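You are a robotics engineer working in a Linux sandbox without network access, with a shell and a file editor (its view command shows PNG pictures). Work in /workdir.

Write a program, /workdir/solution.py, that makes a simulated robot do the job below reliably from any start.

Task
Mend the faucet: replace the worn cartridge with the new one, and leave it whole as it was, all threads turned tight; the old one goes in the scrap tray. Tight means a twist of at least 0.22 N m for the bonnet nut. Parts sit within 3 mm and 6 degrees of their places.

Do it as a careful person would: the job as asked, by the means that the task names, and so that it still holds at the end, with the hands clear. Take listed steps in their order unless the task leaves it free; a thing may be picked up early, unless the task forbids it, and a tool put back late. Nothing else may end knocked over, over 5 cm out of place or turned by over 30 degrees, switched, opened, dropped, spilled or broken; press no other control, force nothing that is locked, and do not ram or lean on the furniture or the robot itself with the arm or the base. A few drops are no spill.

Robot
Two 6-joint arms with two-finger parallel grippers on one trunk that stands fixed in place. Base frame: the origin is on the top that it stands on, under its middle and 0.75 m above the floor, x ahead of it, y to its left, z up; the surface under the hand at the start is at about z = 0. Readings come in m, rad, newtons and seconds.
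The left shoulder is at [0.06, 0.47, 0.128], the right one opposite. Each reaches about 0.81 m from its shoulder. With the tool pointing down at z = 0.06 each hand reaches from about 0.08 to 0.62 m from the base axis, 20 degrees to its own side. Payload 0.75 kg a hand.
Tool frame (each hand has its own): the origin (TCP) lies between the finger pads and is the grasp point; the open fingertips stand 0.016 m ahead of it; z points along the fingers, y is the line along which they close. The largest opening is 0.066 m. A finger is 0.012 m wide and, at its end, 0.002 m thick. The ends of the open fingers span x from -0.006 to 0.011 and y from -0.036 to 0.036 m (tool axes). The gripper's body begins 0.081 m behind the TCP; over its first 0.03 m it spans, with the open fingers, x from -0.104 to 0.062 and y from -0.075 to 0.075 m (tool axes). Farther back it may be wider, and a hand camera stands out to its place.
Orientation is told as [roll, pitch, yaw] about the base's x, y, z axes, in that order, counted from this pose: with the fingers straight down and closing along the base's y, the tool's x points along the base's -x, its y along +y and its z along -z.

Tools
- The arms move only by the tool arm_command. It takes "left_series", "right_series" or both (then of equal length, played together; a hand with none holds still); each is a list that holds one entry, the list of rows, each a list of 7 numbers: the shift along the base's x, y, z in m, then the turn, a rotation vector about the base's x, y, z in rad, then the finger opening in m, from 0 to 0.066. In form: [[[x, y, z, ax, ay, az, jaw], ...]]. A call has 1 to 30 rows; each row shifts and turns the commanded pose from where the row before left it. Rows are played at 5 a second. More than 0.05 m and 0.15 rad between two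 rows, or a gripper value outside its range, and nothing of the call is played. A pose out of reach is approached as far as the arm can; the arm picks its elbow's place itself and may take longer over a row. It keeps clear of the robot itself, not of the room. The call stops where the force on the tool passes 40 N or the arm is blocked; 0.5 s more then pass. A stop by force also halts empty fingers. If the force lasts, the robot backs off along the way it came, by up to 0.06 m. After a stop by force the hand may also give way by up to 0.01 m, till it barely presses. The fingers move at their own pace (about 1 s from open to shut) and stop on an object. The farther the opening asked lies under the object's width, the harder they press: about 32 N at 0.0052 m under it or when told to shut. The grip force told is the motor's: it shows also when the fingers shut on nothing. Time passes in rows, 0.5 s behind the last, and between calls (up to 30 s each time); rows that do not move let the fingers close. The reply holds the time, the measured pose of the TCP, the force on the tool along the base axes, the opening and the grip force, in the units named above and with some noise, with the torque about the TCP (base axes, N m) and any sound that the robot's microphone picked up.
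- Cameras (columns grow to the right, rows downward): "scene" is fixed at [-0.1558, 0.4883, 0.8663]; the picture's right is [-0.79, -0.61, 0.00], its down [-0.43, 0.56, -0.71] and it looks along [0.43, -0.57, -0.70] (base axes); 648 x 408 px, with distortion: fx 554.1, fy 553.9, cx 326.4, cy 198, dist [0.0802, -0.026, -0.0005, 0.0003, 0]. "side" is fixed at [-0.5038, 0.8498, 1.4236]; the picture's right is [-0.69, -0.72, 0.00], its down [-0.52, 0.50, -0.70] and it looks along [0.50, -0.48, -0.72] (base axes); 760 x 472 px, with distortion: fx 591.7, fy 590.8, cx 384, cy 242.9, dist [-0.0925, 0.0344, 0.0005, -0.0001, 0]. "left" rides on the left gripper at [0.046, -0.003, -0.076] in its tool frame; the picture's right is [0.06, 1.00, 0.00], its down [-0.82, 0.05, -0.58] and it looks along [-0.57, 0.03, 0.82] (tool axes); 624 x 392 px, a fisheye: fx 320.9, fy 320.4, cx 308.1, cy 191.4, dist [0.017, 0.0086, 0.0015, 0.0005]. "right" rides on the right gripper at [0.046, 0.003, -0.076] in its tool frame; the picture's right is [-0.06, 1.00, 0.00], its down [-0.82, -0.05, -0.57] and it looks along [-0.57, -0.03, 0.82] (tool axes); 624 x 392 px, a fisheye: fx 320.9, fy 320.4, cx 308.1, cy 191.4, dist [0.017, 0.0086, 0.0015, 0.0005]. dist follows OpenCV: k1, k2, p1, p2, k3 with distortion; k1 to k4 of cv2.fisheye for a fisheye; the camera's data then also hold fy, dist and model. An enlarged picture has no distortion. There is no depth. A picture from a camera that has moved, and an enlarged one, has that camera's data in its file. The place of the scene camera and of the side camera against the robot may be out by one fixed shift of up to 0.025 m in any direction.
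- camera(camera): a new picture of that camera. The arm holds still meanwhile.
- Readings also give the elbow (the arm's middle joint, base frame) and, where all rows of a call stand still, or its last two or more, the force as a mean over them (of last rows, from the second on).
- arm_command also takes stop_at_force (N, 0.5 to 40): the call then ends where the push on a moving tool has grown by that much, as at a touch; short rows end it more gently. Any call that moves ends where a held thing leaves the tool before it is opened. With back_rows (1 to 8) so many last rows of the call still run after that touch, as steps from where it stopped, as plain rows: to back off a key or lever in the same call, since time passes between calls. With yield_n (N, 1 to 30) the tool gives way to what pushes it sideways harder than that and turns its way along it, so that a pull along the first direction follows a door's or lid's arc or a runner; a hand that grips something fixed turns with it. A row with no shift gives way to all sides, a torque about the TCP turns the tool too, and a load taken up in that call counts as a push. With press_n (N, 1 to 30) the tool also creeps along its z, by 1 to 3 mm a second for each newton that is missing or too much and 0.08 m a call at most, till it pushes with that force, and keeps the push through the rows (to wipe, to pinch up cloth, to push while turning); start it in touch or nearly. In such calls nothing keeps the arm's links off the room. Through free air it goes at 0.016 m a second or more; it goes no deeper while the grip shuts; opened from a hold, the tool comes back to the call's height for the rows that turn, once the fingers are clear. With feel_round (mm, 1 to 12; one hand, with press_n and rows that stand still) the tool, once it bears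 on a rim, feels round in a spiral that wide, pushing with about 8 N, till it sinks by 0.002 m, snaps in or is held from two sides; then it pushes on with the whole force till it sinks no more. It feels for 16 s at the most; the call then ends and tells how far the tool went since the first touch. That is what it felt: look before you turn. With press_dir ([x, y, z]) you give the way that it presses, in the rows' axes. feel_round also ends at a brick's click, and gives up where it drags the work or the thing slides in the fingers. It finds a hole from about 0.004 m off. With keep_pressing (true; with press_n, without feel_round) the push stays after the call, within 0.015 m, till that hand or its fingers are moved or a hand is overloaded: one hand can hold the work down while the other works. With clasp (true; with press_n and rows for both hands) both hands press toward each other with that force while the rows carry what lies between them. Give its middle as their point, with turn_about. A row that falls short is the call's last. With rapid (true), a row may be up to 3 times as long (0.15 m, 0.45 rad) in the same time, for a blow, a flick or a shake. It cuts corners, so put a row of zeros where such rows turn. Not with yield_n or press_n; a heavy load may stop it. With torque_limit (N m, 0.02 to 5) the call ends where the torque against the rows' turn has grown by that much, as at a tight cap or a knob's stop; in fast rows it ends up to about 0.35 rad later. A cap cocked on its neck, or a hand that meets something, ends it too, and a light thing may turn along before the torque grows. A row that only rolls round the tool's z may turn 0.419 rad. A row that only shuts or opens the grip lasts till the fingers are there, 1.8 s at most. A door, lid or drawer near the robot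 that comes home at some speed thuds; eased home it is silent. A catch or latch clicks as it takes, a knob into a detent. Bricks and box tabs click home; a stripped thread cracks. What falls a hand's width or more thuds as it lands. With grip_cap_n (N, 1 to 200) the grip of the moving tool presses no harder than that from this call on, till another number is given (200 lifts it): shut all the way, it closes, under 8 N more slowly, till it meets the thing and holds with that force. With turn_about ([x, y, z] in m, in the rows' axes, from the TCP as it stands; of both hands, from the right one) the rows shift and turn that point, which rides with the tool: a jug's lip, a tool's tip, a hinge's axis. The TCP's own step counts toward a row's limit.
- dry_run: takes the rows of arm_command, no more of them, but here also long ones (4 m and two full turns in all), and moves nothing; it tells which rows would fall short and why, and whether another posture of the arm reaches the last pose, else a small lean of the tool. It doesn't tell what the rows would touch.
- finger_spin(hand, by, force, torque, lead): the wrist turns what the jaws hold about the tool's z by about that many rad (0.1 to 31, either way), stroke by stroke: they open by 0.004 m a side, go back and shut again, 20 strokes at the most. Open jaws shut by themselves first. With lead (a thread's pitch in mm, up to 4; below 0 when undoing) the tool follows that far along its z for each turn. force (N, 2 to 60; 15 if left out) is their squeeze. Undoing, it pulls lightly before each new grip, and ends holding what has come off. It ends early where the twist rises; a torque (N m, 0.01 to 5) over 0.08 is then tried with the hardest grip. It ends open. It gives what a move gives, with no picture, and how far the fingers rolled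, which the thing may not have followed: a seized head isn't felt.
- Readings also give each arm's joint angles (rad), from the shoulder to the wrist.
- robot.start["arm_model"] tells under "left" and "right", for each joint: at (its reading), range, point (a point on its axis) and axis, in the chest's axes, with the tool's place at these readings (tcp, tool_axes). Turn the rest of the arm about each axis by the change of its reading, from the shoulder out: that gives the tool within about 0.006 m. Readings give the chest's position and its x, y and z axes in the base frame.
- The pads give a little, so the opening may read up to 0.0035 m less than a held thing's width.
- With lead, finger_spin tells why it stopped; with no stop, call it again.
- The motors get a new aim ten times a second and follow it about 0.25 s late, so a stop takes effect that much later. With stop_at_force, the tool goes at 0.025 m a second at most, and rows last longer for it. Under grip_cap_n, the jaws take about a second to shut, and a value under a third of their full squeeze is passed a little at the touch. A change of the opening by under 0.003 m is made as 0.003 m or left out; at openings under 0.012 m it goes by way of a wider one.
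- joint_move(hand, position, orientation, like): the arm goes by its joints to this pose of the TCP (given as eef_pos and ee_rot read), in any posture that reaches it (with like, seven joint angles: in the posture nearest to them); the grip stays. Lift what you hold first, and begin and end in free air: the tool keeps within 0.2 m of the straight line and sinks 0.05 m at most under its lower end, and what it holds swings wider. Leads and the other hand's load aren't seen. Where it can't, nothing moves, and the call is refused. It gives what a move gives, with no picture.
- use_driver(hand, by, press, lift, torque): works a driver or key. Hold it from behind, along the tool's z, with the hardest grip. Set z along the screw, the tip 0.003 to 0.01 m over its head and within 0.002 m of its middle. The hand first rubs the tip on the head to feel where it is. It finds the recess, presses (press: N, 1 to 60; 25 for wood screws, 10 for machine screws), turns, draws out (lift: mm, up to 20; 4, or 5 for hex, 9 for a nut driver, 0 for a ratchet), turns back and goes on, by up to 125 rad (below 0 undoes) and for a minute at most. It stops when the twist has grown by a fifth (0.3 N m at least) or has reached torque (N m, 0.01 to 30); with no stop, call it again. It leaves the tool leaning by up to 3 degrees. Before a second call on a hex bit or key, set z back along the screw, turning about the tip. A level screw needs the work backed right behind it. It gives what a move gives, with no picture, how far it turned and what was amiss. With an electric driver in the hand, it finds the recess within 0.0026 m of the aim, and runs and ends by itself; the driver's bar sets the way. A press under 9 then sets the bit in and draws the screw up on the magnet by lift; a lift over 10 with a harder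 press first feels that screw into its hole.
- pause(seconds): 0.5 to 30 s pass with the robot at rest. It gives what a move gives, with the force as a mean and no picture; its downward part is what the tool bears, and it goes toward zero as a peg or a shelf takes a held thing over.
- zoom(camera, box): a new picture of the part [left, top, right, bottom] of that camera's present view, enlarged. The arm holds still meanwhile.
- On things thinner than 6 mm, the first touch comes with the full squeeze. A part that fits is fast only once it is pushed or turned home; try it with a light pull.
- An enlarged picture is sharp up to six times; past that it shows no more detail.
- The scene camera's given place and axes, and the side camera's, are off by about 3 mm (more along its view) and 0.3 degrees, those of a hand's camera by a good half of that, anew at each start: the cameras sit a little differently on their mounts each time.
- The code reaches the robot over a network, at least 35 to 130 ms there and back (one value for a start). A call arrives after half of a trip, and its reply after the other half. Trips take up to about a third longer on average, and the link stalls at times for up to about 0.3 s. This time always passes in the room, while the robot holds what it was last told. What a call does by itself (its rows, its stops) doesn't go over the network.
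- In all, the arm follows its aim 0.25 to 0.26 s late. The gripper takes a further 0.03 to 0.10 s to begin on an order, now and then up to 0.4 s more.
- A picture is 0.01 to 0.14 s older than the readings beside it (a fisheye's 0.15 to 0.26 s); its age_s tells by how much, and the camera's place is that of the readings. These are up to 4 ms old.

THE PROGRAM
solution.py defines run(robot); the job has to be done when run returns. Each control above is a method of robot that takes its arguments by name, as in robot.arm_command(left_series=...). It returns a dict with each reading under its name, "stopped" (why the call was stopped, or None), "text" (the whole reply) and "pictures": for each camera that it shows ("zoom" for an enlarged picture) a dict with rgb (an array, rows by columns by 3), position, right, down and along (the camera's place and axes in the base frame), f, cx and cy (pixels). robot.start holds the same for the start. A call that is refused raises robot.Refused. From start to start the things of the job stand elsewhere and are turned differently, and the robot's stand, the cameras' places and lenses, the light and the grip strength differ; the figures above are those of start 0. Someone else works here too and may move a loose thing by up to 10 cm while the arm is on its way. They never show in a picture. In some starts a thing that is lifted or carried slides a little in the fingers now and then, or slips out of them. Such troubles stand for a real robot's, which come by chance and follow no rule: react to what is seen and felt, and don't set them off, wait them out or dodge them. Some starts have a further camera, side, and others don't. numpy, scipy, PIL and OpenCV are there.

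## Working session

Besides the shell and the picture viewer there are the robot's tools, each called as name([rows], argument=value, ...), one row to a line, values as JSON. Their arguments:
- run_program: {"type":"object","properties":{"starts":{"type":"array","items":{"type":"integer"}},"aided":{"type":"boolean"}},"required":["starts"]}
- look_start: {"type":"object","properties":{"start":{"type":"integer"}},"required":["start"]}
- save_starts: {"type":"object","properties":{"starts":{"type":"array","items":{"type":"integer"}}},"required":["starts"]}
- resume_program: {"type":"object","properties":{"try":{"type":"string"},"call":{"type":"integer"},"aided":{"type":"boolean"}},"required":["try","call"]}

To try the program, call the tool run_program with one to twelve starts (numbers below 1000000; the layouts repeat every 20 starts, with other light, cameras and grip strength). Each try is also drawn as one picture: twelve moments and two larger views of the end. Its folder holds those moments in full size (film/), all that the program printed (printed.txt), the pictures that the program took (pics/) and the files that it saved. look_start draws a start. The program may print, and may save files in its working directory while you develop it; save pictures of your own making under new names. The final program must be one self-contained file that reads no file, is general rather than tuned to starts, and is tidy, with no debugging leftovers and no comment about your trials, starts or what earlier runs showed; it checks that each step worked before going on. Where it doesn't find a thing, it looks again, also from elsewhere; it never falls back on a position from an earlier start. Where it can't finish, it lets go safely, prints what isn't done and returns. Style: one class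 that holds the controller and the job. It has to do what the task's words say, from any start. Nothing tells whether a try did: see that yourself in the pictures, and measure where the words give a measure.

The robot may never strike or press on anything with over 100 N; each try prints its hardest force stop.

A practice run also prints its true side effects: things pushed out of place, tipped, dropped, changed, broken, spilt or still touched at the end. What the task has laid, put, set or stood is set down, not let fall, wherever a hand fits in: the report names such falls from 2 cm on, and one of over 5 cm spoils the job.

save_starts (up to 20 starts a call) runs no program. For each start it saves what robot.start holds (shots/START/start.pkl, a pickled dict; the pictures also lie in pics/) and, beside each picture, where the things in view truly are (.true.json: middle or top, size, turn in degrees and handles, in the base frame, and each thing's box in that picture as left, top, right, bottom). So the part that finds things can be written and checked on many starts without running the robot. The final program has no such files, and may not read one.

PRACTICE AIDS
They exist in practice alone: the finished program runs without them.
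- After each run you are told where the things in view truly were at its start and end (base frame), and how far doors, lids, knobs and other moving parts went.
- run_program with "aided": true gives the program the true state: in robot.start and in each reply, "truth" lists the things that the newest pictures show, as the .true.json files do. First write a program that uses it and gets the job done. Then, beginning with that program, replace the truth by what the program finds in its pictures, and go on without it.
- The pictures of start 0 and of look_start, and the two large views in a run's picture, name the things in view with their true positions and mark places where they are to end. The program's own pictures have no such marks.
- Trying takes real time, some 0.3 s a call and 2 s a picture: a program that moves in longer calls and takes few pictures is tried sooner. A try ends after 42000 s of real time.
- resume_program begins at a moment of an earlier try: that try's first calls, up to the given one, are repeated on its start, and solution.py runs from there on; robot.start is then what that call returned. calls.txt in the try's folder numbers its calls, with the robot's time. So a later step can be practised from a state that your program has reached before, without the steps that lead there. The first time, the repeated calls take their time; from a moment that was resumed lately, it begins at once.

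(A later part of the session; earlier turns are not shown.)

```bash
cd /workdir && sed -n 330,720p sol.py
```

```text
    def force(self, hand, way=UP):
        return self.now[hand + "_ft_force"] @ way

    def steer(self, hand, goal, axes, step, way=UP):
        """One step up or down a line toward a goal, with most of the side error taken out."""
        here, turn = self.pose(hand)
        ahead = (goal - here) @ way
        self.move(hand, here + 0.65 * (goal - here - ahead * way) + np.clip(ahead, -step, step) * way,
                  rot(0.6 * rotvec(axes @ turn.T)) @ turn, speed=0.004)

    def descend(self, hand, goal, axes, way=UP):
        """Goes straight down a line to a goal by the readings; False if the tool comes to bear on something."""
        forces = []
        for _ in range(70):
            left = (self.pose(hand)[0] - goal) @ way
            if left < 0.001:
                return True
            self.steer(hand, goal, axes, 0.003 if left < 0.015 else 0.006, way)
            forces.append(self.force(hand, way))
            if forces[-1] > np.clip(np.median(forces) + 6, 11, 20):
                break
        return False

    def approach(self, hand, goal, axes, way=UP):
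        """Takes the open fingers to a grip, anew from a little back if they end beside it; whether they got there."""
        for count in range(3):
            left = (self.pose(hand)[0] - goal) @ way
            back = goal + (max(left, 0.0) + 0.008) * way
            for step in range(7) if count or left < 0.004 else ():
                if step < 2 or (back - self.pose(hand)[0]) @ way > 0.006:
                    self.steer(hand, back, axes, 0.004 if step else 0.008, way)
            self.descend(hand, goal, axes, way)
            miss = self.pose(hand)[0] - goal
            note("miss", (axes.T @ miss * 1000).round(1))
            if miss @ way < 0.004 and abs(miss @ axes[:, 0]) < 0.0018:
                break
        return miss @ way < 0.004 and abs(miss @ axes[:, 0]) < 0.005

    def travel(self, hand, goal, axes):
        """Up to the transit height, across, and down to the goal."""
        here, turn = self.pose(hand)
        far, swing = np.linalg.norm((goal - here)[:2]) > 0.02, self.wrist(hand, goal, axes) - self.wrist(hand)
        if (far or abs(swing) > 0.3) and here[2] < TRANSIT - 0.015:
            self.move(hand, [*here[:2], TRANSIT + 0.005], turn)
        if abs(swing) > 1.8:
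            self.roll(hand, swing - np.sign(swing))
        if (far or abs(swing) > 0.3) and goal[2] < TRANSIT - 0.02:
            self.move(hand, [*goal[:2], TRANSIT], axes)
        self.move(hand, goal, axes, rest=1)

    def grip(self, hand, opening):
        self.jaw[hand] = opening
        self.play(hand)
        return self.now[hand + "_opening"]

    def roll(self, hand, angle, rise=0.0, pace=0.14, **options):
        """Turns the last joint alone; a positive angle is counterclockwise from above."""
        return self.play(hand, rise * UP, -angle * self.aim[hand][1][:, 2], int(abs(angle) / pace) + 1, **options)

    # ---- cameras ----

    def look(self, hand):
        picture = self.robot.camera(camera=hand)["pictures"][hand]
        place, axes = self.reading(hand)
        camera_axes = Rotation.from_matrix(np.array([picture[k] for k in ("right", "down", "along")]).T).as_matrix()
        view = {"hand": hand, "rgb": picture["rgb"], "angles": self.inverse(hand, place, axes),
                "mount": (axes.T @ (picture["position"] - place), axes.T @ camera_axes),
                "focus": np.array([picture["f"], picture["fy"]]), "centre": np.array([picture["cx"], picture["cy"]]),
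                "dist": [float(k) for k in picture["dist"]], "clear": self.clear.get(hand), "edges": {}}
        if hand in self.held:
            self.check_hold(view)
        return view

    def camera_pose(self, view):
        error = self.error[view["hand"]]
        place, axes = self.corrected(view["hand"], view["angles"])
        return place + axes @ (view["mount"][0] + error[6:9]), axes @ rot(error[9:]) @ view["mount"][1]

    @staticmethod
    def pixels(view, points):
        """Fisheye projection of points given in the camera's own axes."""
        x, y, z = points[..., 0], points[..., 1], points[..., 2]
        radius = np.sqrt(x * x + y * y) + 1e-9
        angle = np.arctan2(radius, z)
        square, k = angle * angle, view["dist"]
        scale = angle / radius * (1 + square * (k[0] + square * (k[1] + square * (k[2] + square * k[3]))))
        (fx, fy), (cx, cy) = view["focus"].tolist(), view["centre"].tolist()
        return np.stack([x * scale * fx + cx, y * scale * fy + cy], -1)

    def project(self, view, points):
        place, axes = self.camera_pose(view)
        return self.pixels(view, (points - place) @ axes)

    @staticmethod
    def rays(view, pixels):
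        flat = (pixels - view["centre"]) / view["focus"]
        angles = np.linspace(0, 1.5, 600)
        bent = angles * np.polyval(np.r_[view["dist"][::-1], 1], angles ** 2)
        angle = np.interp(np.linalg.norm(flat, axis=-1), bent, angles)[..., None]
        return np.concatenate([unit(flat) * np.sin(angle), np.cos(angle)], -1)

    def calibrate(self, views):
        """Fits the joint offsets and camera mounts so that the rays of matched features meet."""
        sift = cv2.SIFT_create(1200, contrastThreshold=0.015, enable_precise_upscale=True)
        features, matches = [], []
        for view in views:
            keys, marks = sift.detectAndCompute(cv2.cvtColor(view["rgb"], cv2.COLOR_RGB2GRAY), None)
            spots = np.array([key.pt for key in keys])
            features.append((spots, np.sqrt(marks / marks.sum(1, keepdims=True)), self.rays(view, spots)))
        for (i, a), (j, b) in itertools.combinations(enumerate(features), 2):
            distance = 2 - 2 * a[1] @ b[1].T
            best, second = np.partition(distance, 1, axis=1)[:, :2].T
            partner = distance.argmin(1)
            good = (best < 0.55 * second) & (np.linalg.norm(a[0] - b[0][partner], axis=1) > 6)
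            matches.append((np.full(good.sum(), i), np.full(good.sum(), j), a[2][good], b[2][partner[good]]))
        first, second, rays_a, rays_b = map(np.concatenate, zip(*matches))

        def misses(error):
            self.error = dict(zip(SIDE, error.reshape(2, 12)))
            places, axes = map(np.array, zip(*map(self.camera_pose, views)))
            a, b = np.einsum("nij,nj->ni", axes[first], rays_a), np.einsum("nij,nj->ni", axes[second], rays_b)
            base = places[second] - places[first]
            scale = np.sqrt((np.cross(a, base) ** 2).sum(1) + (np.cross(b, base) ** 2).sum(1))
            return views[0]["focus"][0] * (np.cross(a, b) * base).sum(1) / scale

        prior = np.tile(np.r_[0.03, 0.01, 0.01, 0.06, 0.03, 0.06, [0.002] * 3, [0.003] * 3], 2) ** -2
        error = np.zeros(24)
        for width in np.repeat([12, 5, 2, 1, 0.5, 0.3], 3):
            miss = misses(error)
            weight = 1 / (1 + (miss / width) ** 2) ** 2 / (3 * width) ** 2
            slope = np.array([(misses(error + step) - miss) / 1e-6 for step in np.eye(24) * 1e-6])
            error = error - np.linalg.solve(slope * weight @ slope.T + np.diag(prior),
                                            slope @ (weight * miss) + prior * error)
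        agreeing = np.abs(misses(error)) < 0.7
        hands = np.array([view["hand"] for view in views])
        return min(agreeing[(hands[first] == hand) & (hands[second] == hand)].sum() for hand in SIDE)

    # ---- shape matching ----

    def edge_map(self, view, blur):
        """Thin edges as vectors at twice their angle, spread by blur pixels; kept for the latest views only."""
        maps = view["edges"]
        if not maps:
            smooth = cv2.GaussianBlur(np.log(view["rgb"].astype(np.float32) + 25), (0, 0), 0.9)
            gx, gy = (cv2.Sobel(smooth, -1, *way, scale=0.125) for way in ((1, 0), (0, 1)))
            size = np.sqrt((gx * gx + gy * gy).sum(2)) + 1e-6
            gain = (size / cv2.dilate(size, np.ones((3, 3)))) ** 2 / (size * (size + 0.04))
            if "changed" in view:
                gain *= cv2.dilate(view["changed"], np.ones((9, 9)))
            maps[0] = np.dstack([(gx * gx - gy * gy).sum(2) * gain, 2 * (gx * gy).sum(2) * gain])
            self.edge_maps.append(maps)
            if len(self.edge_maps) > len(STATIONS):
                self.edge_maps.pop(0).clear()
        if blur not in maps:
            maps[blur] = cv2.GaussianBlur(maps[0], (0, 0), blur) * (1 + blur ** 2) ** 0.5
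        return maps[blur]

    @staticmethod
    def sample(image, pixels):
        if not pixels.size:
            return np.zeros(pixels.shape[:2] + image.shape[2:])
        return cv2.remap(image, np.ascontiguousarray(pixels, np.float32), None, cv2.INTER_LINEAR)

    @staticmethod
    def outline(shape, eye, up):
        """Points and directions of the edges that an eye can see; eye and up are given in the shape's own axes.

        Chrome that lies on its side mirrors the table, and shows the edges of its upper face alone.
        """
        bearing, distance = np.arctan2(eye[1], eye[0]), np.hypot(*eye[:2])
        from_below, lying = bool(eye[2] < 0.4 * distance), "lying" in shape and abs(up[1]) > 0.85
        rings = shape["lying"] if lying else shape.get("rings", []) + shape.get("under", []) * from_below
        edges = [ring_edge(*ring) for ring in rings]
        for radius, low, high in shape.get("solids", []):
            for sign in (1, -1) if distance > 1.15 * radius and not lying else ():
                angle = bearing + sign * np.arccos(radius / distance)
                edges.append(line_edge(*((radius * np.cos(angle), radius * np.sin(angle), z) for z in (low, high))))
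        for start, end, *outward in shape.get("lines", []):
            if not outward or (outward @ (eye - start)).max() > 0.01:
                edges.append(line_edge(tuple(start), tuple(end)))
        points, ways = map(np.concatenate, zip(*edges))
        seen, ray = (points[:, 1] * up[1] > 0.005) | (not lying), eye - points
        for radius, low, high in shape.get("solids", []) + shape.get("screens", []):
            enter, leave = np.sort(([[low + 3e-4], [high - 3e-4]] - points[:, 2]) / ray[:, 2], 0).clip(0)
            nearest = -(points[:, :2] * ray[:, :2]).sum(1) / ((ray[:, :2] ** 2).sum(1) + 1e-12)
            closest = points[:, :2] + ray[:, :2] * np.clip(nearest, enter, leave)[:, None]
            seen &= (leave <= enter) | (np.linalg.norm(closest, axis=1) > radius - 3e-4)
        return points[seen], ways[seen]

    def sight(self, shape, view, place, axes, eye=None):
        """Edge points of a shape at this pose, as offsets from its place, with their normals in the picture."""
        eye, eye_axes = eye or self.camera_pose(view)
        points, ways = self.outline(shape, axes.T @ (eye - place), axes[2])
        points, ways = points @ axes.T, ways @ axes.T
        pixels = self.pixels(view, (place + points - eye) @ eye_axes)
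        along = unit(self.pixels(view, (place + points + 1e-4 * ways - eye) @ eye_axes) - pixels)
        inside = self.sample(view["clear"], pixels[None])[0] > 0.99
        return points[inside], pixels[inside], along[inside, ::-1] * [1, -1]

    def strength(self, view, pixels, normals, blur):
        edges = self.sample(self.edge_map(view, blur), pixels)
        return edges[..., 0] * (normals[:, 0] ** 2 - normals[:, 1] ** 2) + edges[..., 1] * 2 * normals.prod(1)

    def scan(self, shape, views, place, axes, shifts, blur):
        """Mean edge strength of the shape at each of these shifts from a pose."""
        total, count = np.zeros(len(shifts)), 30
        for view in views:
            eye, eye_axes = self.camera_pose(view)
            points, _, normals = self.sight(shape, view, place, axes, (eye, eye_axes))
            if len(points):
                seen, moves = ((eye_axes.T @ spans.T).astype(np.float32) for spans in (place + points - eye, shifts))
                pixels = self.pixels(view, np.moveaxis(seen[:, None] + moves[..., None], 0, -1))
                total += self.strength(view, pixels, normals, blur).sum(1)
                count += len(points)
        return total / count

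    def refine(self, shape, views, place, axes, free, frame=np.eye(3)):
        """Pulls the shape's edges onto those in the pictures; free gives the play of the three shifts and turns."""
        offsets, gone = np.arange(-5, 5.1, 0.5), np.zeros(6)
        prior = np.diag((np.array(free) + 1e-7) ** -2)
        eyes = [self.camera_pose(view) for view in views]
        for width in (3, 2, 1.5, 1.2, 1, 1):
            matrix, vector = prior.copy(), -prior @ gone
            for view, eye in zip(views, eyes):
                points, pixels, normals = self.sight(shape, view, place, axes, eye)
                if not len(points):
                    continue
                profile = self.strength(view, pixels + offsets[:, None, None] * normals, normals, 0).clip(0) ** 3
                profile *= np.exp(-0.5 * (offsets / width) ** 2)[:, None]
                weight = profile.sum(0) / (profile.sum(0) + 0.4) / width ** 2
                miss = offsets @ profile / (profile.sum(0) + 1e-9)
                steps = np.concatenate([frame.T[:, None] + 0 * points, np.cross(frame.T[:, None], points)])
                moved = self.pixels(view, (place + points + 1e-5 * steps - eye[0]) @ eye[1])
                slope = ((moved - pixels) * normals).sum(2) / 1e-5
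                matrix += 0.2 * slope * weight @ slope.T
                vector += 0.3 * slope @ (weight * miss)
            step = np.linalg.solve(matrix, vector)
            place, axes, gone = place + frame @ step[:3], rot(frame @ step[3:]) @ axes, gone + step
        return place, axes, self.scan(shape, views, place, axes, np.zeros((1, 3)), 0.7)[0]

    def colour(self, view, name):
        """Where the picture has this colour, judged against the colour of the table."""
        tone = np.log(cv2.blur(view["rgb"], (3, 3)) + 8.0) - np.log(self.table_tone[view["hand"]] + 8.0)
        red, yellow, light = tone[..., 0] - tone[..., 1], tone[..., 1] - tone[..., 2], tone[..., 1]
        table = (abs(red) < 0.06) & (abs(yellow) < 0.09) & (light > -0.55) & (light < 0.3)
        grey = (red + yellow < -0.04) & (red + yellow > -0.5) & (light < -0.4) & (light > -1.3)
        return {"table": table, "grey": grey, "other": ~table & ~grey,
                "wood": (red > 0.08) & (red < 0.55) & (yellow > 0.08) & (yellow < 0.7),
                "red": (red > 0.5) & (yellow < 0.3), "blue": red + yellow < -0.55,
                "brass": (yellow > 0.45) & (red < 0.55)}[name].astype(np.float32)

    def news(self, old, new):
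        """A view that keeps only the edges where it differs from an earlier one from the same station."""
        eye, axes = self.camera_pose(new)
        rays = self.rays(new, np.dstack(np.indices(new["clear"].shape)[::-1])) @ axes.T
        pixels = self.project(old, eye + rays * ((eye[2] - 0.02) / np.maximum(-rays[..., 2:], 0.2)))
        before, after = (np.log(cv2.blur(rgb, (3, 3)).astype(np.float32) + 25)
                         for rgb in (self.sample(old["rgb"], pixels), new["rgb"]))
        after, near = after - np.median(after - before), np.ones((5, 5))
        changed = np.maximum(after - cv2.dilate(before, near), cv2.erode(before, near) - after).max(2) > 0.2
        changed &= self.sample(old["clear"], pixels) > 0.99
        return dict(new, changed=changed.astype(np.uint8), edges={})

    def plan_view(self, views, marks, height):
        """Per table cell, the share of pictures that have a mark there at this height."""
        votes, shown = np.zeros((2, *TABLE.shape[:2]), np.float32)
        for view, mark in zip(views, marks):
            pixels = self.project(view, TABLE + height * UP)
            steep = unit(self.camera_pose(view)[0] - TABLE)[..., 2]
            weight = (self.sample(view["clear"], pixels) > 0.99) * (steep > 0.45) * steep ** 2
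            votes += weight * self.sample(mark, pixels)
            shown += weight
        return votes / (shown + 0.1)

    def share(self, views, colour, height):
        return self.plan_view(views, [self.colour(view, colour) for view in views], height)

    @staticmethod
    def patches(share, radius):
        """The places of the patches of about this radius, the clearest first."""
        middle, surround = (cv2.GaussianBlur(share, (0, 0), width * radius / CELL) for width in (0.6, 1.2))
        rank = middle - 0.8 * surround
        peaks = (rank == cv2.dilate(rank, np.ones((11, 11)))) & (rank > 0.04)
        return TABLE[peaks][np.argsort(-rank[peaks])]

    def match(self, shape, views, place, yaws, reach):
        """The best fit of an upright shape within reach of a place: place, yaw and edge strength."""
        near = np.median([np.linalg.norm(self.camera_pose(view)[0] - place) for view in views])
        shifts = lattice(reach, max(near / 110, reach / 9))
        scores = np.array([self.scan(shape, views, place, rot(yaw * UP), shifts, 2) for yaw in yaws])
        fits = []
        for best in np.argsort(-scores.ravel())[:3]:
            turn, shift = np.unravel_index(best, scores.shape)
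            free = [0.004, 0.004, shape.get("sink", 0.001), 0, 0, 0.1 * ("turns" in shape)]
            fits.append(self.refine(shape, views, place + shifts[shift], rot(yaws[turn] * UP), free))
        place, axes, score = max(fits, key=lambda fit: fit[2])
        return place, heading(axes), score

    def best_views(self, shape, views, place):
        return sorted(views, key=lambda view: -len(self.sight(shape, view, place, np.eye(3))[0])
                      / np.linalg.norm(self.camera_pose(view)[0] - place))[:4]

    def search(self, shape, views, near=None):
        """The best fit of an upright shape among the patches of its colour on the table."""
        ahead, height, radius = shape["patch"]
        patches = self.patches(self.share(views, shape["colour"], height), radius)
        if near is not None:
            patches = patches[np.linalg.norm(patches - near, axis=1) < 0.17]
        fits = [(None, 0.0, 0.0)]
        for patch in patches[:12]:
            best = self.best_views(shape, views, patch)
            shifts, tries = lattice(0.024, 0.004), []
            for yaw in np.arange(shape.get("turns", 1)) * np.radians(5):
                origin = patch - ahead * rot(yaw * UP)[:, 0]
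                scores = self.scan(shape, best, origin, rot(yaw * UP), shifts, 3)
                tries.append((scores.max(), yaw, origin + shifts[scores.argmax()]))
            for _, yaw, origin in sorted(tries, key=lambda entry: -entry[0])[:4]:
                fits.append(self.match(shape, best, origin, [yaw], 0.006))
        return max(fits, key=lambda fit: fit[2])

    def on_seat(self, name, place, turn):
        offset = place - self.places["faucet"][0] - PARTS[name]["seat"] * UP
        return np.hypot(*offset[:2]) < 0.005 and offset[2] > -0.006 and turn[2, 2] > 0.985

    def possible(self, name, place, turn):
        """Whether a part can have this pose: on its seat, or borne by something and outside faucet and table."""
        faucet, yaw = self.places["faucet"]
        points = (place - faucet + hull(PARTS[name]) @ turn.T) @ rot(yaw * UP)
        off_axis = np.hypot(*(place - faucet + PARTS[name]["waist"] * turn[:, 2])[:2])
        borne = points[:, 2].min() < 0.04 or off_axis < 0.025 or bool(self.held)
        outside = points[:, 2].min() > -0.012 and gap(self.shape("faucet"), points) > -0.007
        return borne and outside or self.on_seat(name, place, turn)

    def settle(self, name, views, poses, shifts, keep, play=0.15):
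        """Shifts each pose to where the part fits best, and refines the best few: place, axes and edge strength."""
        def ranked(fits):
            return sorted(((*pose, score * self.possible(name, *pose)) for *pose, score in fits),
                          key=lambda fit: -fit[2])

        scans = [self.scan(PARTS[name], views, *pose, shifts, 2) for pose in poses]
        tries = ranked((place + shifts[scan.argmax()], axes, scan.max()) for (place, axes), scan in zip(poses, scans))
        return ranked(self.refine(PARTS[name], views, *fit[:2], [0.004] * 3 + [play] * 3) for fit in tries[:keep])

    def locate(self, name, views, spot):
        """The best fit of a part at a spot; an attitude in which it has to lean on something counts less."""
        part, waist, lever = PARTS[name], PARTS[name]["waist"] * UP, name == "lever"
        leans, found = [rot(0.25 * turn) for turn in lattice(1, 1, 3)], []
        for roll in np.radians(np.arange(0, 360 if lever else 181, 45)):
            pitches = np.array([0, -0.5, 0.5]) - DROOP * np.sin(roll) ** 2 if lever else [0]
            angles = itertools.product([roll], pitches, np.radians(np.arange(0, 360, 9 if lever else 20)))
            turns = Rotation.from_euler("xyz", list(angles)).as_matrix()
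            poses = [(spot - turn @ waist * [1, 1, 0] - (hull(part) @ turn[2]).min() * UP, turn) for turn in turns]
            fits = self.settle(name, views, poses, lattice(0.036, 0.004), 5)
            found.append(fits[0])
            for count in (2, 1):
                poses = [(place + (axes - lean @ axes) @ waist, lean @ axes)
                         for place, axes, _ in fits[:count] for lean in leans]
                fits = self.settle(name, views, poses, lattice(0.006, 0.003, 3), 4)
            found.append(fits[0])
        found = [(place, axes, score * (1.0 if rests(name, axes[2]) else 0.75)) for place, axes, score in found]
        note("spot", spot, [(round(np.degrees(np.arccos(f[1][2, 2]))), round(float(f[2]), 2)) for f in found], np.degrees(np.arccos(max(found, key=lambda fit: fit[2])[1][2, 2])), max(f[2] for f in found))
        return max(found, key=lambda fit: fit[2])

    def study(self, views):
        """Learns the arms' errors, the fingers' place in the pictures and the table's colour."""
        agreeing = self.calibrate(views)
        for hand in SIDE:
            own = [view for view in views if view["hand"] == hand]
            light = np.array([cv2.blur(view["rgb"].max(2), (3, 3)) for view in own])
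            clear = np.sort(light, 0)[-2] > 0.6 * np.median(light[:, :100])
            self.clear[hand] = cv2.erode(clear.astype(np.float32), np.ones((7, 7)))
            self.table_tone[hand] = np.median([view["rgb"][:110] for view in own], (0, 1, 2))
            for view in own:
                view["clear"] = self.clear[hand]
        return agreeing

    def survey(self):
        views = []
        for hand in SIDE:
            self.stand_aside(hand)
        for hand, side in SIDE.items():
            for x, y, z, turn, lean in STATIONS:
                place = [x + 0.04 * self.elsewhere, side * y, z + 0.015 * self.elsewhere]
                self.move(hand, place, facing(-side * np.radians(turn), np.radians(lean)), rest=2)
                views.append(self.look(hand))
            self.stand_aside(hand)
        return views

    def overlook(self, name):
        """Has the next survey taken from other stations."""
```

```bash
cd /workdir && sed -n 720,1100p sol.py
```

```text
        """Has the next survey taken from other stations."""
        self.stale, self.elsewhere = True, not self.elsewhere
        raise RuntimeError(f"the {name} is not to be seen")

    def seat(self, name):
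        return PARTS[name]["seat"] + self.slack[name]

    def shape(self, name):
        if name == "faucet":
            return stacked((BODY, 0), *[(PARTS[part], self.seat(part)) for part in self.fitted])
        return TRAY if name == "scrap tray" else PARTS[name]

    def gauge(self, views):
        """Takes the heights of both hands from the faucet, which stands on the table."""
        faucet = self.shape("faucet")
        place, yaw, score = self.search(dict(faucet, sink=0.01), views)
        if score < FAINT_FIT:
            self.overlook("faucet")
        for hand in SIDE:
            own = [view for view in views if view["hand"] == hand]
            self.height_error[hand] += self.refine(faucet, own, place, rot(yaw * UP), [0.002] * 3 + [0, 0, 0.01])[0][2]
        self.places["faucet"] = place * [1, 1, 0], yaw

    def take_stock(self, views):
        """Finds the things that stand on the table and the free room between them."""
        self.views = views
        for name in [name for name, known in self.places.items() if known]:
            shape, (place, yaw), score = self.shape(name), self.places[name], 0.0
            if place is not None:
                found, yaw, score = self.match(shape, self.best_views(shape, views, place), place, [yaw], 0.008)
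            if score < GOOD_FIT:
                found, yaw, score = self.search(shape, views, place)
            note("stock", name, found, round(yaw, 2), round(score, 2))
            if score > (GOOD_FIT if name in PARTS else FAINT_FIT):
                self.places[name] = found * [1, 1, 0], yaw
            elif name in PARTS:
                self.places[name] = None
            else:
                self.overlook(name)

        def clearance(cells):
            return cv2.distanceTransform(np.pad(cells, 1).astype(np.uint8), cv2.DIST_L2, 5)[1:-1, 1:-1] * CELL

        table, grey = (self.share(views, name, 0.002) > share for name, share in (("table", 0.62), ("grey", 0.4)))
        low = table | grey
        for name, (place, _) in filter(lambda item: item[1], self.places.items()):
            low |= self.distance(place) < {"faucet": 0.145, "scrap tray": 0.09, "lever": 0.08}.get(name, 0.035)
            if name in PARTS and grey[self.distance(place) < 0.045].mean() > 0.4:
                grey |= self.distance(place) < 0.03
                place[2] = TRAY_FLOOR
        low = cv2.morphologyEx(low.astype(np.uint8), cv2.MORPH_CLOSE, np.ones((5, 5)))
        self.room = {"table": clearance(table), "tray": clearance(grey) - 0.005,
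                     "tall": self.room.get("tall", clearance(low))}

    @staticmethod
    def distance(place):
        return np.linalg.norm((TABLE - place)[..., :2], axis=2)

    def parking_spot(self, hand, name):
        """A free place to stand a part, and the yaw of the hand there."""
        flat = np.maximum(self.room["table"], self.room["tray"])
        for other, (place, yaw) in filter(lambda item: item[1], self.places.items()):
            if other in PARTS and other != name:
                flat = np.minimum(flat, self.distance(place) - 0.032)
            if other == "lever" != name:
                flat = np.minimum(flat, self.distance(place - 0.055 * rot(yaw * UP)[:, 0]) - 0.02)
        place, yaw = self.places["faucet"]
        outlet = place - 0.1 * rot(yaw * UP)[:, 0]
        faucet, spout, mast, arm = map(self.distance, (place, outlet, 0, self.shoulder(hand)))
        margin = np.min([flat - 0.05, self.room["tall"] - 0.09, faucet - 0.145, spout - 0.085, mast - 0.15,
                         arm - 0.21, self.reach(hand, TRANSIT) - arm], 0)
        if name == "lever":
            margin = np.minimum(margin, np.roll(flat, round(0.06 / CELL), 0) - 0.02)
        cell = np.unravel_index((np.minimum(margin, 0.012) - 0.05 * faucet).argmax(), margin.shape)
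        note("park", name, round(margin[cell] * 1000))
        return TABLE[cell] + TRAY_FLOOR * UP * (self.room["tray"][cell] > 0)

    def check_hold(self, view):
        """Measures how the part lies in the fingers, and hides both from what else is sought in the picture."""
        hand = view["hand"]
        name, offset, inner = self.held[hand]
        part, (here, axes) = PARTS[name], self.pose(hand)
        if "cartridge" in name:
            part = dict(part, rings=part["rings"] + part["under"], under=[])
        bare = dict(view, clear=np.ones_like(view["clear"]))
        shifts = np.concatenate([lattice(0.01, 0.002)[:, [0, 2, 1]] + [0, y, 0] for y in (-0.001, 0, 0.001)]) @ axes.T
        tries = []
        for tilt in np.radians([0, -9, 9, -18, 18]):
            turn = axes @ rot([0, tilt, 0])
            scores = self.scan(part, [bare], here + turn @ offset, turn @ inner, shifts, 3)
            scores -= 4 * np.linalg.norm(shifts, axis=1)
            tries.append((scores.max(), here + turn @ offset + shifts[scores.argmax()], turn @ inner))
        free = [0.003, 0.001, 0.003, 0.02, 0.08, 0.05 * ("turns" in part)]
        fits = [self.refine(part, [bare], *start, free, axes)
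                for _, *start in sorted(tries, key=lambda entry: -entry[0])[:3]]
        place, turn, score = max(fits, key=lambda fit: fit[2] - 6 * np.linalg.norm(fit[0] - here - axes @ offset))
        note("hold", name, ((axes.T @ (place - here) - offset) * 1000).round(1), np.degrees(rotvec(axes.T @ turn @ inner.T)).round(1), round(score, 2))
        if score > GOOD_FIT:
            self.held[hand] = name, offset, inner = name, axes.T @ (place - here), axes.T @ turn
        pixels = self.project(view, here + (offset + hull(part, 0.003) @ inner.T) @ axes.T)
        view["clear"] = cv2.fillConvexPoly(view["clear"].copy(), cv2.convexHull(pixels.astype(np.int32)), 0)
        view["clear"][int(self.project(view, here + 0.014 * axes[:, 2])[1]):] = 0

    def hand_axes(self, hand, name, lean=0.0):
        """The hand's axes over a thing: across the lever's handle, else straight from the shoulder."""
        place, yaw = self.places[name]
        bearing = self.bearing(hand, place)[0]
        if not lean and (name == "lever" or name == "faucet" and "lever" in self.fitted):
            return facing(yaw if np.cos(yaw - bearing) > -0.85 else yaw + np.pi)
        return facing(bearing, lean)

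    def measure(self, name, view, reach):
        """Updates the place of a thing from one picture; False if it is not there."""
        shape, (place, yaw) = self.shape(name), self.places[name]
        yaws = yaw + np.radians([-4, 0, 4] if "turns" in shape else [0])
        found, turn, score = self.match(shape, [view], place, yaws, reach)
        note(name, (found * 1000).round(1), round(np.degrees(turn), 1), round(score, 2))
        if view["hand"] in self.held and abs(wrap(turn - yaw)) < 0.06:
            turn = yaw + wrap(turn - yaw) / 2
        if score > GOOD_FIT:
            self.places[name] = np.r_[found[:2], place[2]], turn
        return score > GOOD_FIT

    def find(self, hand, name, axes):
        """Looks at a thing from close by, past what the hand holds, and measures where it stands."""
        place = self.places[name][0]
        target = place + {"faucet": 0.1, "scrap tray": 0.02}.get(name, PARTS.get(name, {}).get("grip")) * UP
        height = target[2] + 0.065 if name in PARTS else TRANSIT
        over = target + axes[:, 2] * (height - target[2]) / axes[2, 2]
        if hand in self.held:
            over = min((over + way * axes[:, 1] for way in (-0.06, 0.06)), key=lambda spot: self.bearing(hand, spot)[1])
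        self.travel(hand, over, axes)
        view = self.look(hand)
        if not self.measure(name, view, 0.012):
            self.stale = True
            raise RuntimeError(f"the {name} is not where it stood")
        return view

    # ---- handling ----

    def close_on(self, hand, name, place, yaw, axes):
        """Lowers the open fingers round an upright part and grips it."""
        part = PARTS[name]
        goal = place + part["grip"] * UP - 0.012 * np.hypot(*axes[:2, 2]) * axes[:, 2]
        width = self.grip(hand, 0.0) if self.approach(hand, goal, axes) else 0.0
        if abs(width - part["width"]) > 0.002:
            raise RuntimeError(f"the fingers did not close on the {name}")
        here, turn = self.pose(hand)
        return name, turn.T @ (place - here) * [1, 0, 1] + [0, 1, 0] * (turn.T @ (place - goal)), turn.T @ rot(yaw * UP)

    def take(self, hand, name, lean=0.0):
        """Finds a part, on the faucet or standing loose, and grips it."""
        thing = "faucet" if name in self.fitted else name
        self.find(hand, thing, self.hand_axes(hand, thing, lean))
        place, yaw = self.places[thing]
        place, axes = place + self.seat(name) * UP * (thing == "faucet"), self.hand_axes(hand, thing, lean)
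        self.move(hand, place + (PARTS[name]["grip"] + 0.035) * UP - 0.012 * np.sin(lean) * axes[:, 2], axes)
        return self.close_on(hand, name, place, yaw, axes)

    def hand_for(self, hand, place, yaw):
        """The tool pose that stands the held part upright at a place; a round part takes the yaw that suits the arm."""
        name, offset, inner = self.held[hand]
        if "turns" not in PARTS[name]:
            yaw = self.bearing(hand, place)[0] - heading(inner.T)
        axes = rot(yaw * UP) @ inner.T
        return place - axes @ offset, axes

    def relieve(self, hand):
        """Takes the push off what the hand bears on."""
        for _ in range(10):
            if self.force(hand) < 5:
                break
            self.play(hand, np.clip(self.force(hand) / 5000, 0.0015, 0.004) * UP)

    def let_go(self, hand):
        self.relieve(hand)
        here, axes = self.pose(hand)
        self.held.pop(hand, None)
        self.grip(hand, OPEN)
        for _ in range(4):
            self.steer(hand, here + 0.05 * UP, axes, 0.011)

    def set_down(self, hand, place):
        name = self.held[hand][0]
        yaw = next(yaw for yaw in (0.0, 0.6, -0.6, np.pi)
                   if abs(self.wrist(hand, *self.hand_for(hand, place, yaw))) < 2.6)
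        goal, axes = self.hand_for(hand, place, yaw)
        self.travel(hand, goal + 0.04 * UP, axes)
        self.look(hand)
        goal, axes = self.hand_for(hand, place, yaw)
        self.descend(hand, goal - 0.006 * UP, axes)
        here, axes = self.pose(hand)
        rest = here + axes @ self.held[hand][1]
        note("set", (rest * 1000).round(1))
        if rest[2] > place[2] + 0.009:
            self.stale = True
            raise RuntimeError(f"something is in the way of the {name}")
        self.places[name] = np.r_[rest[:2], place[2]], heading(axes @ self.held[hand][2])
        self.let_go(hand)
        self.find(hand, name, axes)

    def lay_down(self, hand):
        """Lowers the held part onto a free place, however it lies in the fingers, and lets go."""
        spot = self.parking_spot(hand, self.held[hand][0])
        axes = facing(self.bearing(hand, spot)[0])
        self.travel(hand, spot + 0.11 * UP, axes)
        self.descend(hand, spot + 0.01 * UP, axes)
        self.let_go(hand)

    def pull_off(self, hand, twist=0.0):
        """Draws the held part straight up, twisting it to and fro if it has seals; False if it stays fast."""
        name, start = self.held[hand][0], self.pose(hand)[0]
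        for step in range(28):
            turn = twist * (-1) ** step * (0.5 if step == 0 else 1)
            self.play(hand, 0.004 * UP, turn * UP, int(abs(turn) / 0.14) + 1)
            rise = self.pose(hand)[0][2] - start[2]
            if rise > (0.012 if not twist else 0.033 if self.force(hand) > -9 else 0.045):
                break
        axes = self.pose(hand)[1]
        if self.force(hand) < -13:
            self.descend(hand, start, axes)
            del self.held[hand]
            return False
        self.fitted.remove(name)
        while rise < PARTS[name]["clear"]:
            rise += 0.012
            self.steer(hand, start + rise * UP, axes, 0.012)
        return True

    def put_on(self, hand):
        """Lowers the held part onto the faucet, feels for its seat and pushes it home."""
        name = self.held[hand][0]
        part = PARTS[name]
        self.slack[name], self.snapped = THREAD * (name == "nut"), False
        self.find(hand, "faucet", self.hand_for(hand, *self.places["faucet"])[1])
        place, yaw = self.places["faucet"]
        goal, axes = self.hand_for(hand, place + self.seat(name) * UP, yaw)
        self.move(hand, np.r_[goal[:2], TRANSIT - 0.005], axes)
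        self.descend(hand, goal, axes)
        for _ in range(3):
            note("left", ((self.pose(hand)[0] - goal) * 1000).round(1))
            if self.pose(hand)[0][2] - goal[2] < part["guided"]:
                break
            self.play(hand, rest=2, press_n=8, feel_round=4, press_dir=[0.0, 0.0, -1.0])
            goal[:2] = self.pose(hand)[0][:2]
            self.descend(hand, goal, axes)
        else:
            raise RuntimeError(f"the {name} did not find its seat")
        bears = False
        for step in range(30):
            left, force = self.pose(hand)[0][2] - goal[2], self.force(hand)
            bears |= force > 9
            if force > part["push"] or left < (-0.004 if bears else -0.01):
                break
            self.play(hand, -0.002 * UP, 0.25 * (-1) ** step * UP * (force > 19 and left > 0.003), 2)
        if not bears:
            raise RuntimeError(f"there is no seat under the {name}")
        note("home", ((self.pose(hand)[0] - goal) * 1000).round(1))
        self.fitted.append(name)
        del self.places[name], self.held[hand]

    def press_lever(self, hand):
        """Presses on the lever's cap with shut fingers until it snaps onto the stem."""
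        axes = self.hand_axes(hand, "faucet")
        cap = self.places["faucet"][0] + (PARTS["lever"]["seat"] + 0.0275 + 0.016) * UP
        self.jaw[hand] = 0.0
        self.move(hand, cap + 0.025 * UP, axes, rest=4)
        self.descend(hand, cap - 0.008 * UP, axes)
        for _ in range(25):
            if self.snapped or self.force(hand) > 34:
                break
            self.steer(hand, cap - 0.02 * UP, axes, 0.002)
        note("pressed", ((self.pose(hand)[0] - cap) * 1000).round(1), self.force(hand), self.snapped)
        self.relieve(hand)
        self.steer(hand, cap + 0.03 * UP, axes, 0.015)
        self.grip(hand, OPEN)

    def regrip_nut(self, hand, wrist):
        """Opens, winds the wrist to this angle and takes a new, centred hold on the nut."""
        self.relieve(hand)
        self.grip(hand, OPEN)
        self.roll(hand, wrist - self.wrist(hand), 0.006)
        self.measure("faucet", self.look(hand), 0.005)
        place, yaw = self.places["faucet"]
        return self.close_on(hand, "nut", place + self.seat("nut") * UP, yaw, facing(heading(self.pose(hand)[1])))

    def turn_nut(self, hand, angle, **options):
        """Turns the gripped nut and follows its thread."""
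        before = self.wrist(hand)
        stopped = self.roll(hand, angle, min(angle, 0) * PITCH / (2 * np.pi), **options)
        self.slack["nut"] = np.clip(self.slack["nut"] + (self.wrist(hand) - before) * PITCH / (2 * np.pi), 0, THREAD)
        return stopped

    def unscrew(self, hand):
        """Turns the nut off its thread, a stroke more than it should need, and lifts it."""
        needed = 5 * (self.slack["nut"] < THREAD - PITCH)
        for stroke in range(9):
            if stroke >= needed:
                self.held[hand] = self.regrip_nut(hand, 0.0)
                if self.pull_off(hand):
                    return
            self.regrip_nut(hand, -2.4)
            self.turn_nut(hand, 4.8)
        raise RuntimeError("the nut does not come off")

    def tighten(self, hand):
        """Runs the nut down its thread, slowly near the end, and draws it tight in small steps."""
        drag = 0.08
        for _ in range(9):
            self.regrip_nut(hand, 2.4)
            self.play(hand, -0.002 * UP)
            while self.wrist(hand) > -1.6:
                room, loose = self.wrist(hand) + 2.1, self.slack["nut"] * 2 * np.pi / PITCH - 0.6
                angle, pace = (min(room, loose), 0.14) if loose > 0.5 else (min(room, 1.15), 0.04)
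                if not self.turn_nut(hand, -angle, pace=pace, torque_limit=0.15):
                    drag = np.clip(self.now[hand + "_wrist_torque"][2], 0.05, 0.15)
                    continue
                for step in range(24):
                    self.roll(hand, -0.025, rest=2)
                    twist = self.now[hand + "_wrist_torque"][2] - drag
                    if twist > 0.35 or step == 23 and twist > 0.27:
                        print(f"The nut is tight at {twist:.2f} N m.")
                        self.slack["nut"] = 0.0
                        return
                    if step > 11 and twist < 0.1:
                        break
        raise RuntimeError("the nut does not get tight")

    # ---- parts that went astray ----

    def forget(self, name):
        self.places[name], self.stale = None, True
        self.fitted = [part for part in self.fitted if part != name]

    def lose(self, name, how):
        self.forget(name)
        raise RuntimeError(f"the {name} {how}")

    def seek(self, name):
        """The pose of a lost part: on the faucet, or where the table looks different than at the start."""
        views = self.views if name == "new cartridge" else list(map(self.news, self.first_views, self.views))
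        marks = [self.colour(view, "blue") for view in views]
        if name != "new cartridge":
            marks = [view["changed"] * (1 - np.max([blue, self.colour(view, "red"), self.colour(view, "table")], 0))
                     for view, blue in zip(views, marks)]
        others = [known[0] for other, known in self.places.items() if known and other in PARTS]
        on_table = cv2.dilate(self.room["tall"], np.ones((25, 25))) > 0.02
        spots = [spot for spot in self.patches(self.plan_view(views, marks, 0.02) * on_table, 0.025)
                 if all(np.linalg.norm(spot - other) > 0.04 for other in others)][:2]
        faucet, yaw = self.places["faucet"]
        board = {"boxes": BODY["boxes"][:1]}
        spots += [spot + 0.0235 * UP for spot in spots if gap(board, (spot - faucet)[None] @ rot(yaw * UP)) < 0.02]
        seats = [faucet + (PARTS[name]["seat"] + rise) * UP for rise in (0.002, 0.012, 0.026)]
        fits = []
        for pictures, group, clutter in ((views, spots, 0.0), (self.views, seats, 0.07)):
            for spot in group:
                *pose, score = self.locate(name, self.best_views(PARTS[name], pictures, spot), spot)
                fits.append((*pose, score - clutter))
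        place, turn, score = max(fits, key=lambda fit: fit[2])
        if score < FAINT_FIT:
            self.overlook(name)
        return place, turn

    def crowding(self, name, tcps, axes, opening=OPEN):
        """For each pose of the hand, a penalty for coming close to anything but this part."""
        points = tcps[:, None] + gripper(PARTS[name], opening)[1] @ axes.transpose(0, 2, 1)
        floor = TRAY_RIM if "cartridge" in name else 0.0
        clear = np.minimum(gap(MAST, points), points[..., 2].min(1) - floor + 0.005)
        for other, (place, yaw) in filter(lambda item: item[1] and item[0] != name, self.places.items()):
            clear = np.minimum(clear, gap(self.shape(other), (points - place) @ rot(yaw * UP)))
        cells = ((points - TABLE[0, 0]) / CELL).astype(np.float32)
        return penalty(clear) + 10 * (self.sample(self.room["tall"], cells[..., 1::-1]) == 0).mean(1)

    @staticmethod
    def routes(name, owner):
        """Per hand and grip: the cost of getting the part upright into the owner's hand, and the next grip."""
        shape, points = gripper(PARTS[name])
        placed = (points - WAIST_AHEAD * UP) @ GRIPS.transpose(0, 2, 1)
        clear = gap({"boxes": PARTS[name].get("boxes", [])}, placed + PARTS[name]["waist"] * UP) + 0.002
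        handle = penalty(clear) + 50 * (clear < 0)
        rows = [penalty(gap(shape, placed @ grip + WAIST_AHEAD * UP)).reshape(12, 24) for grip in GRIPS[::24]]
```

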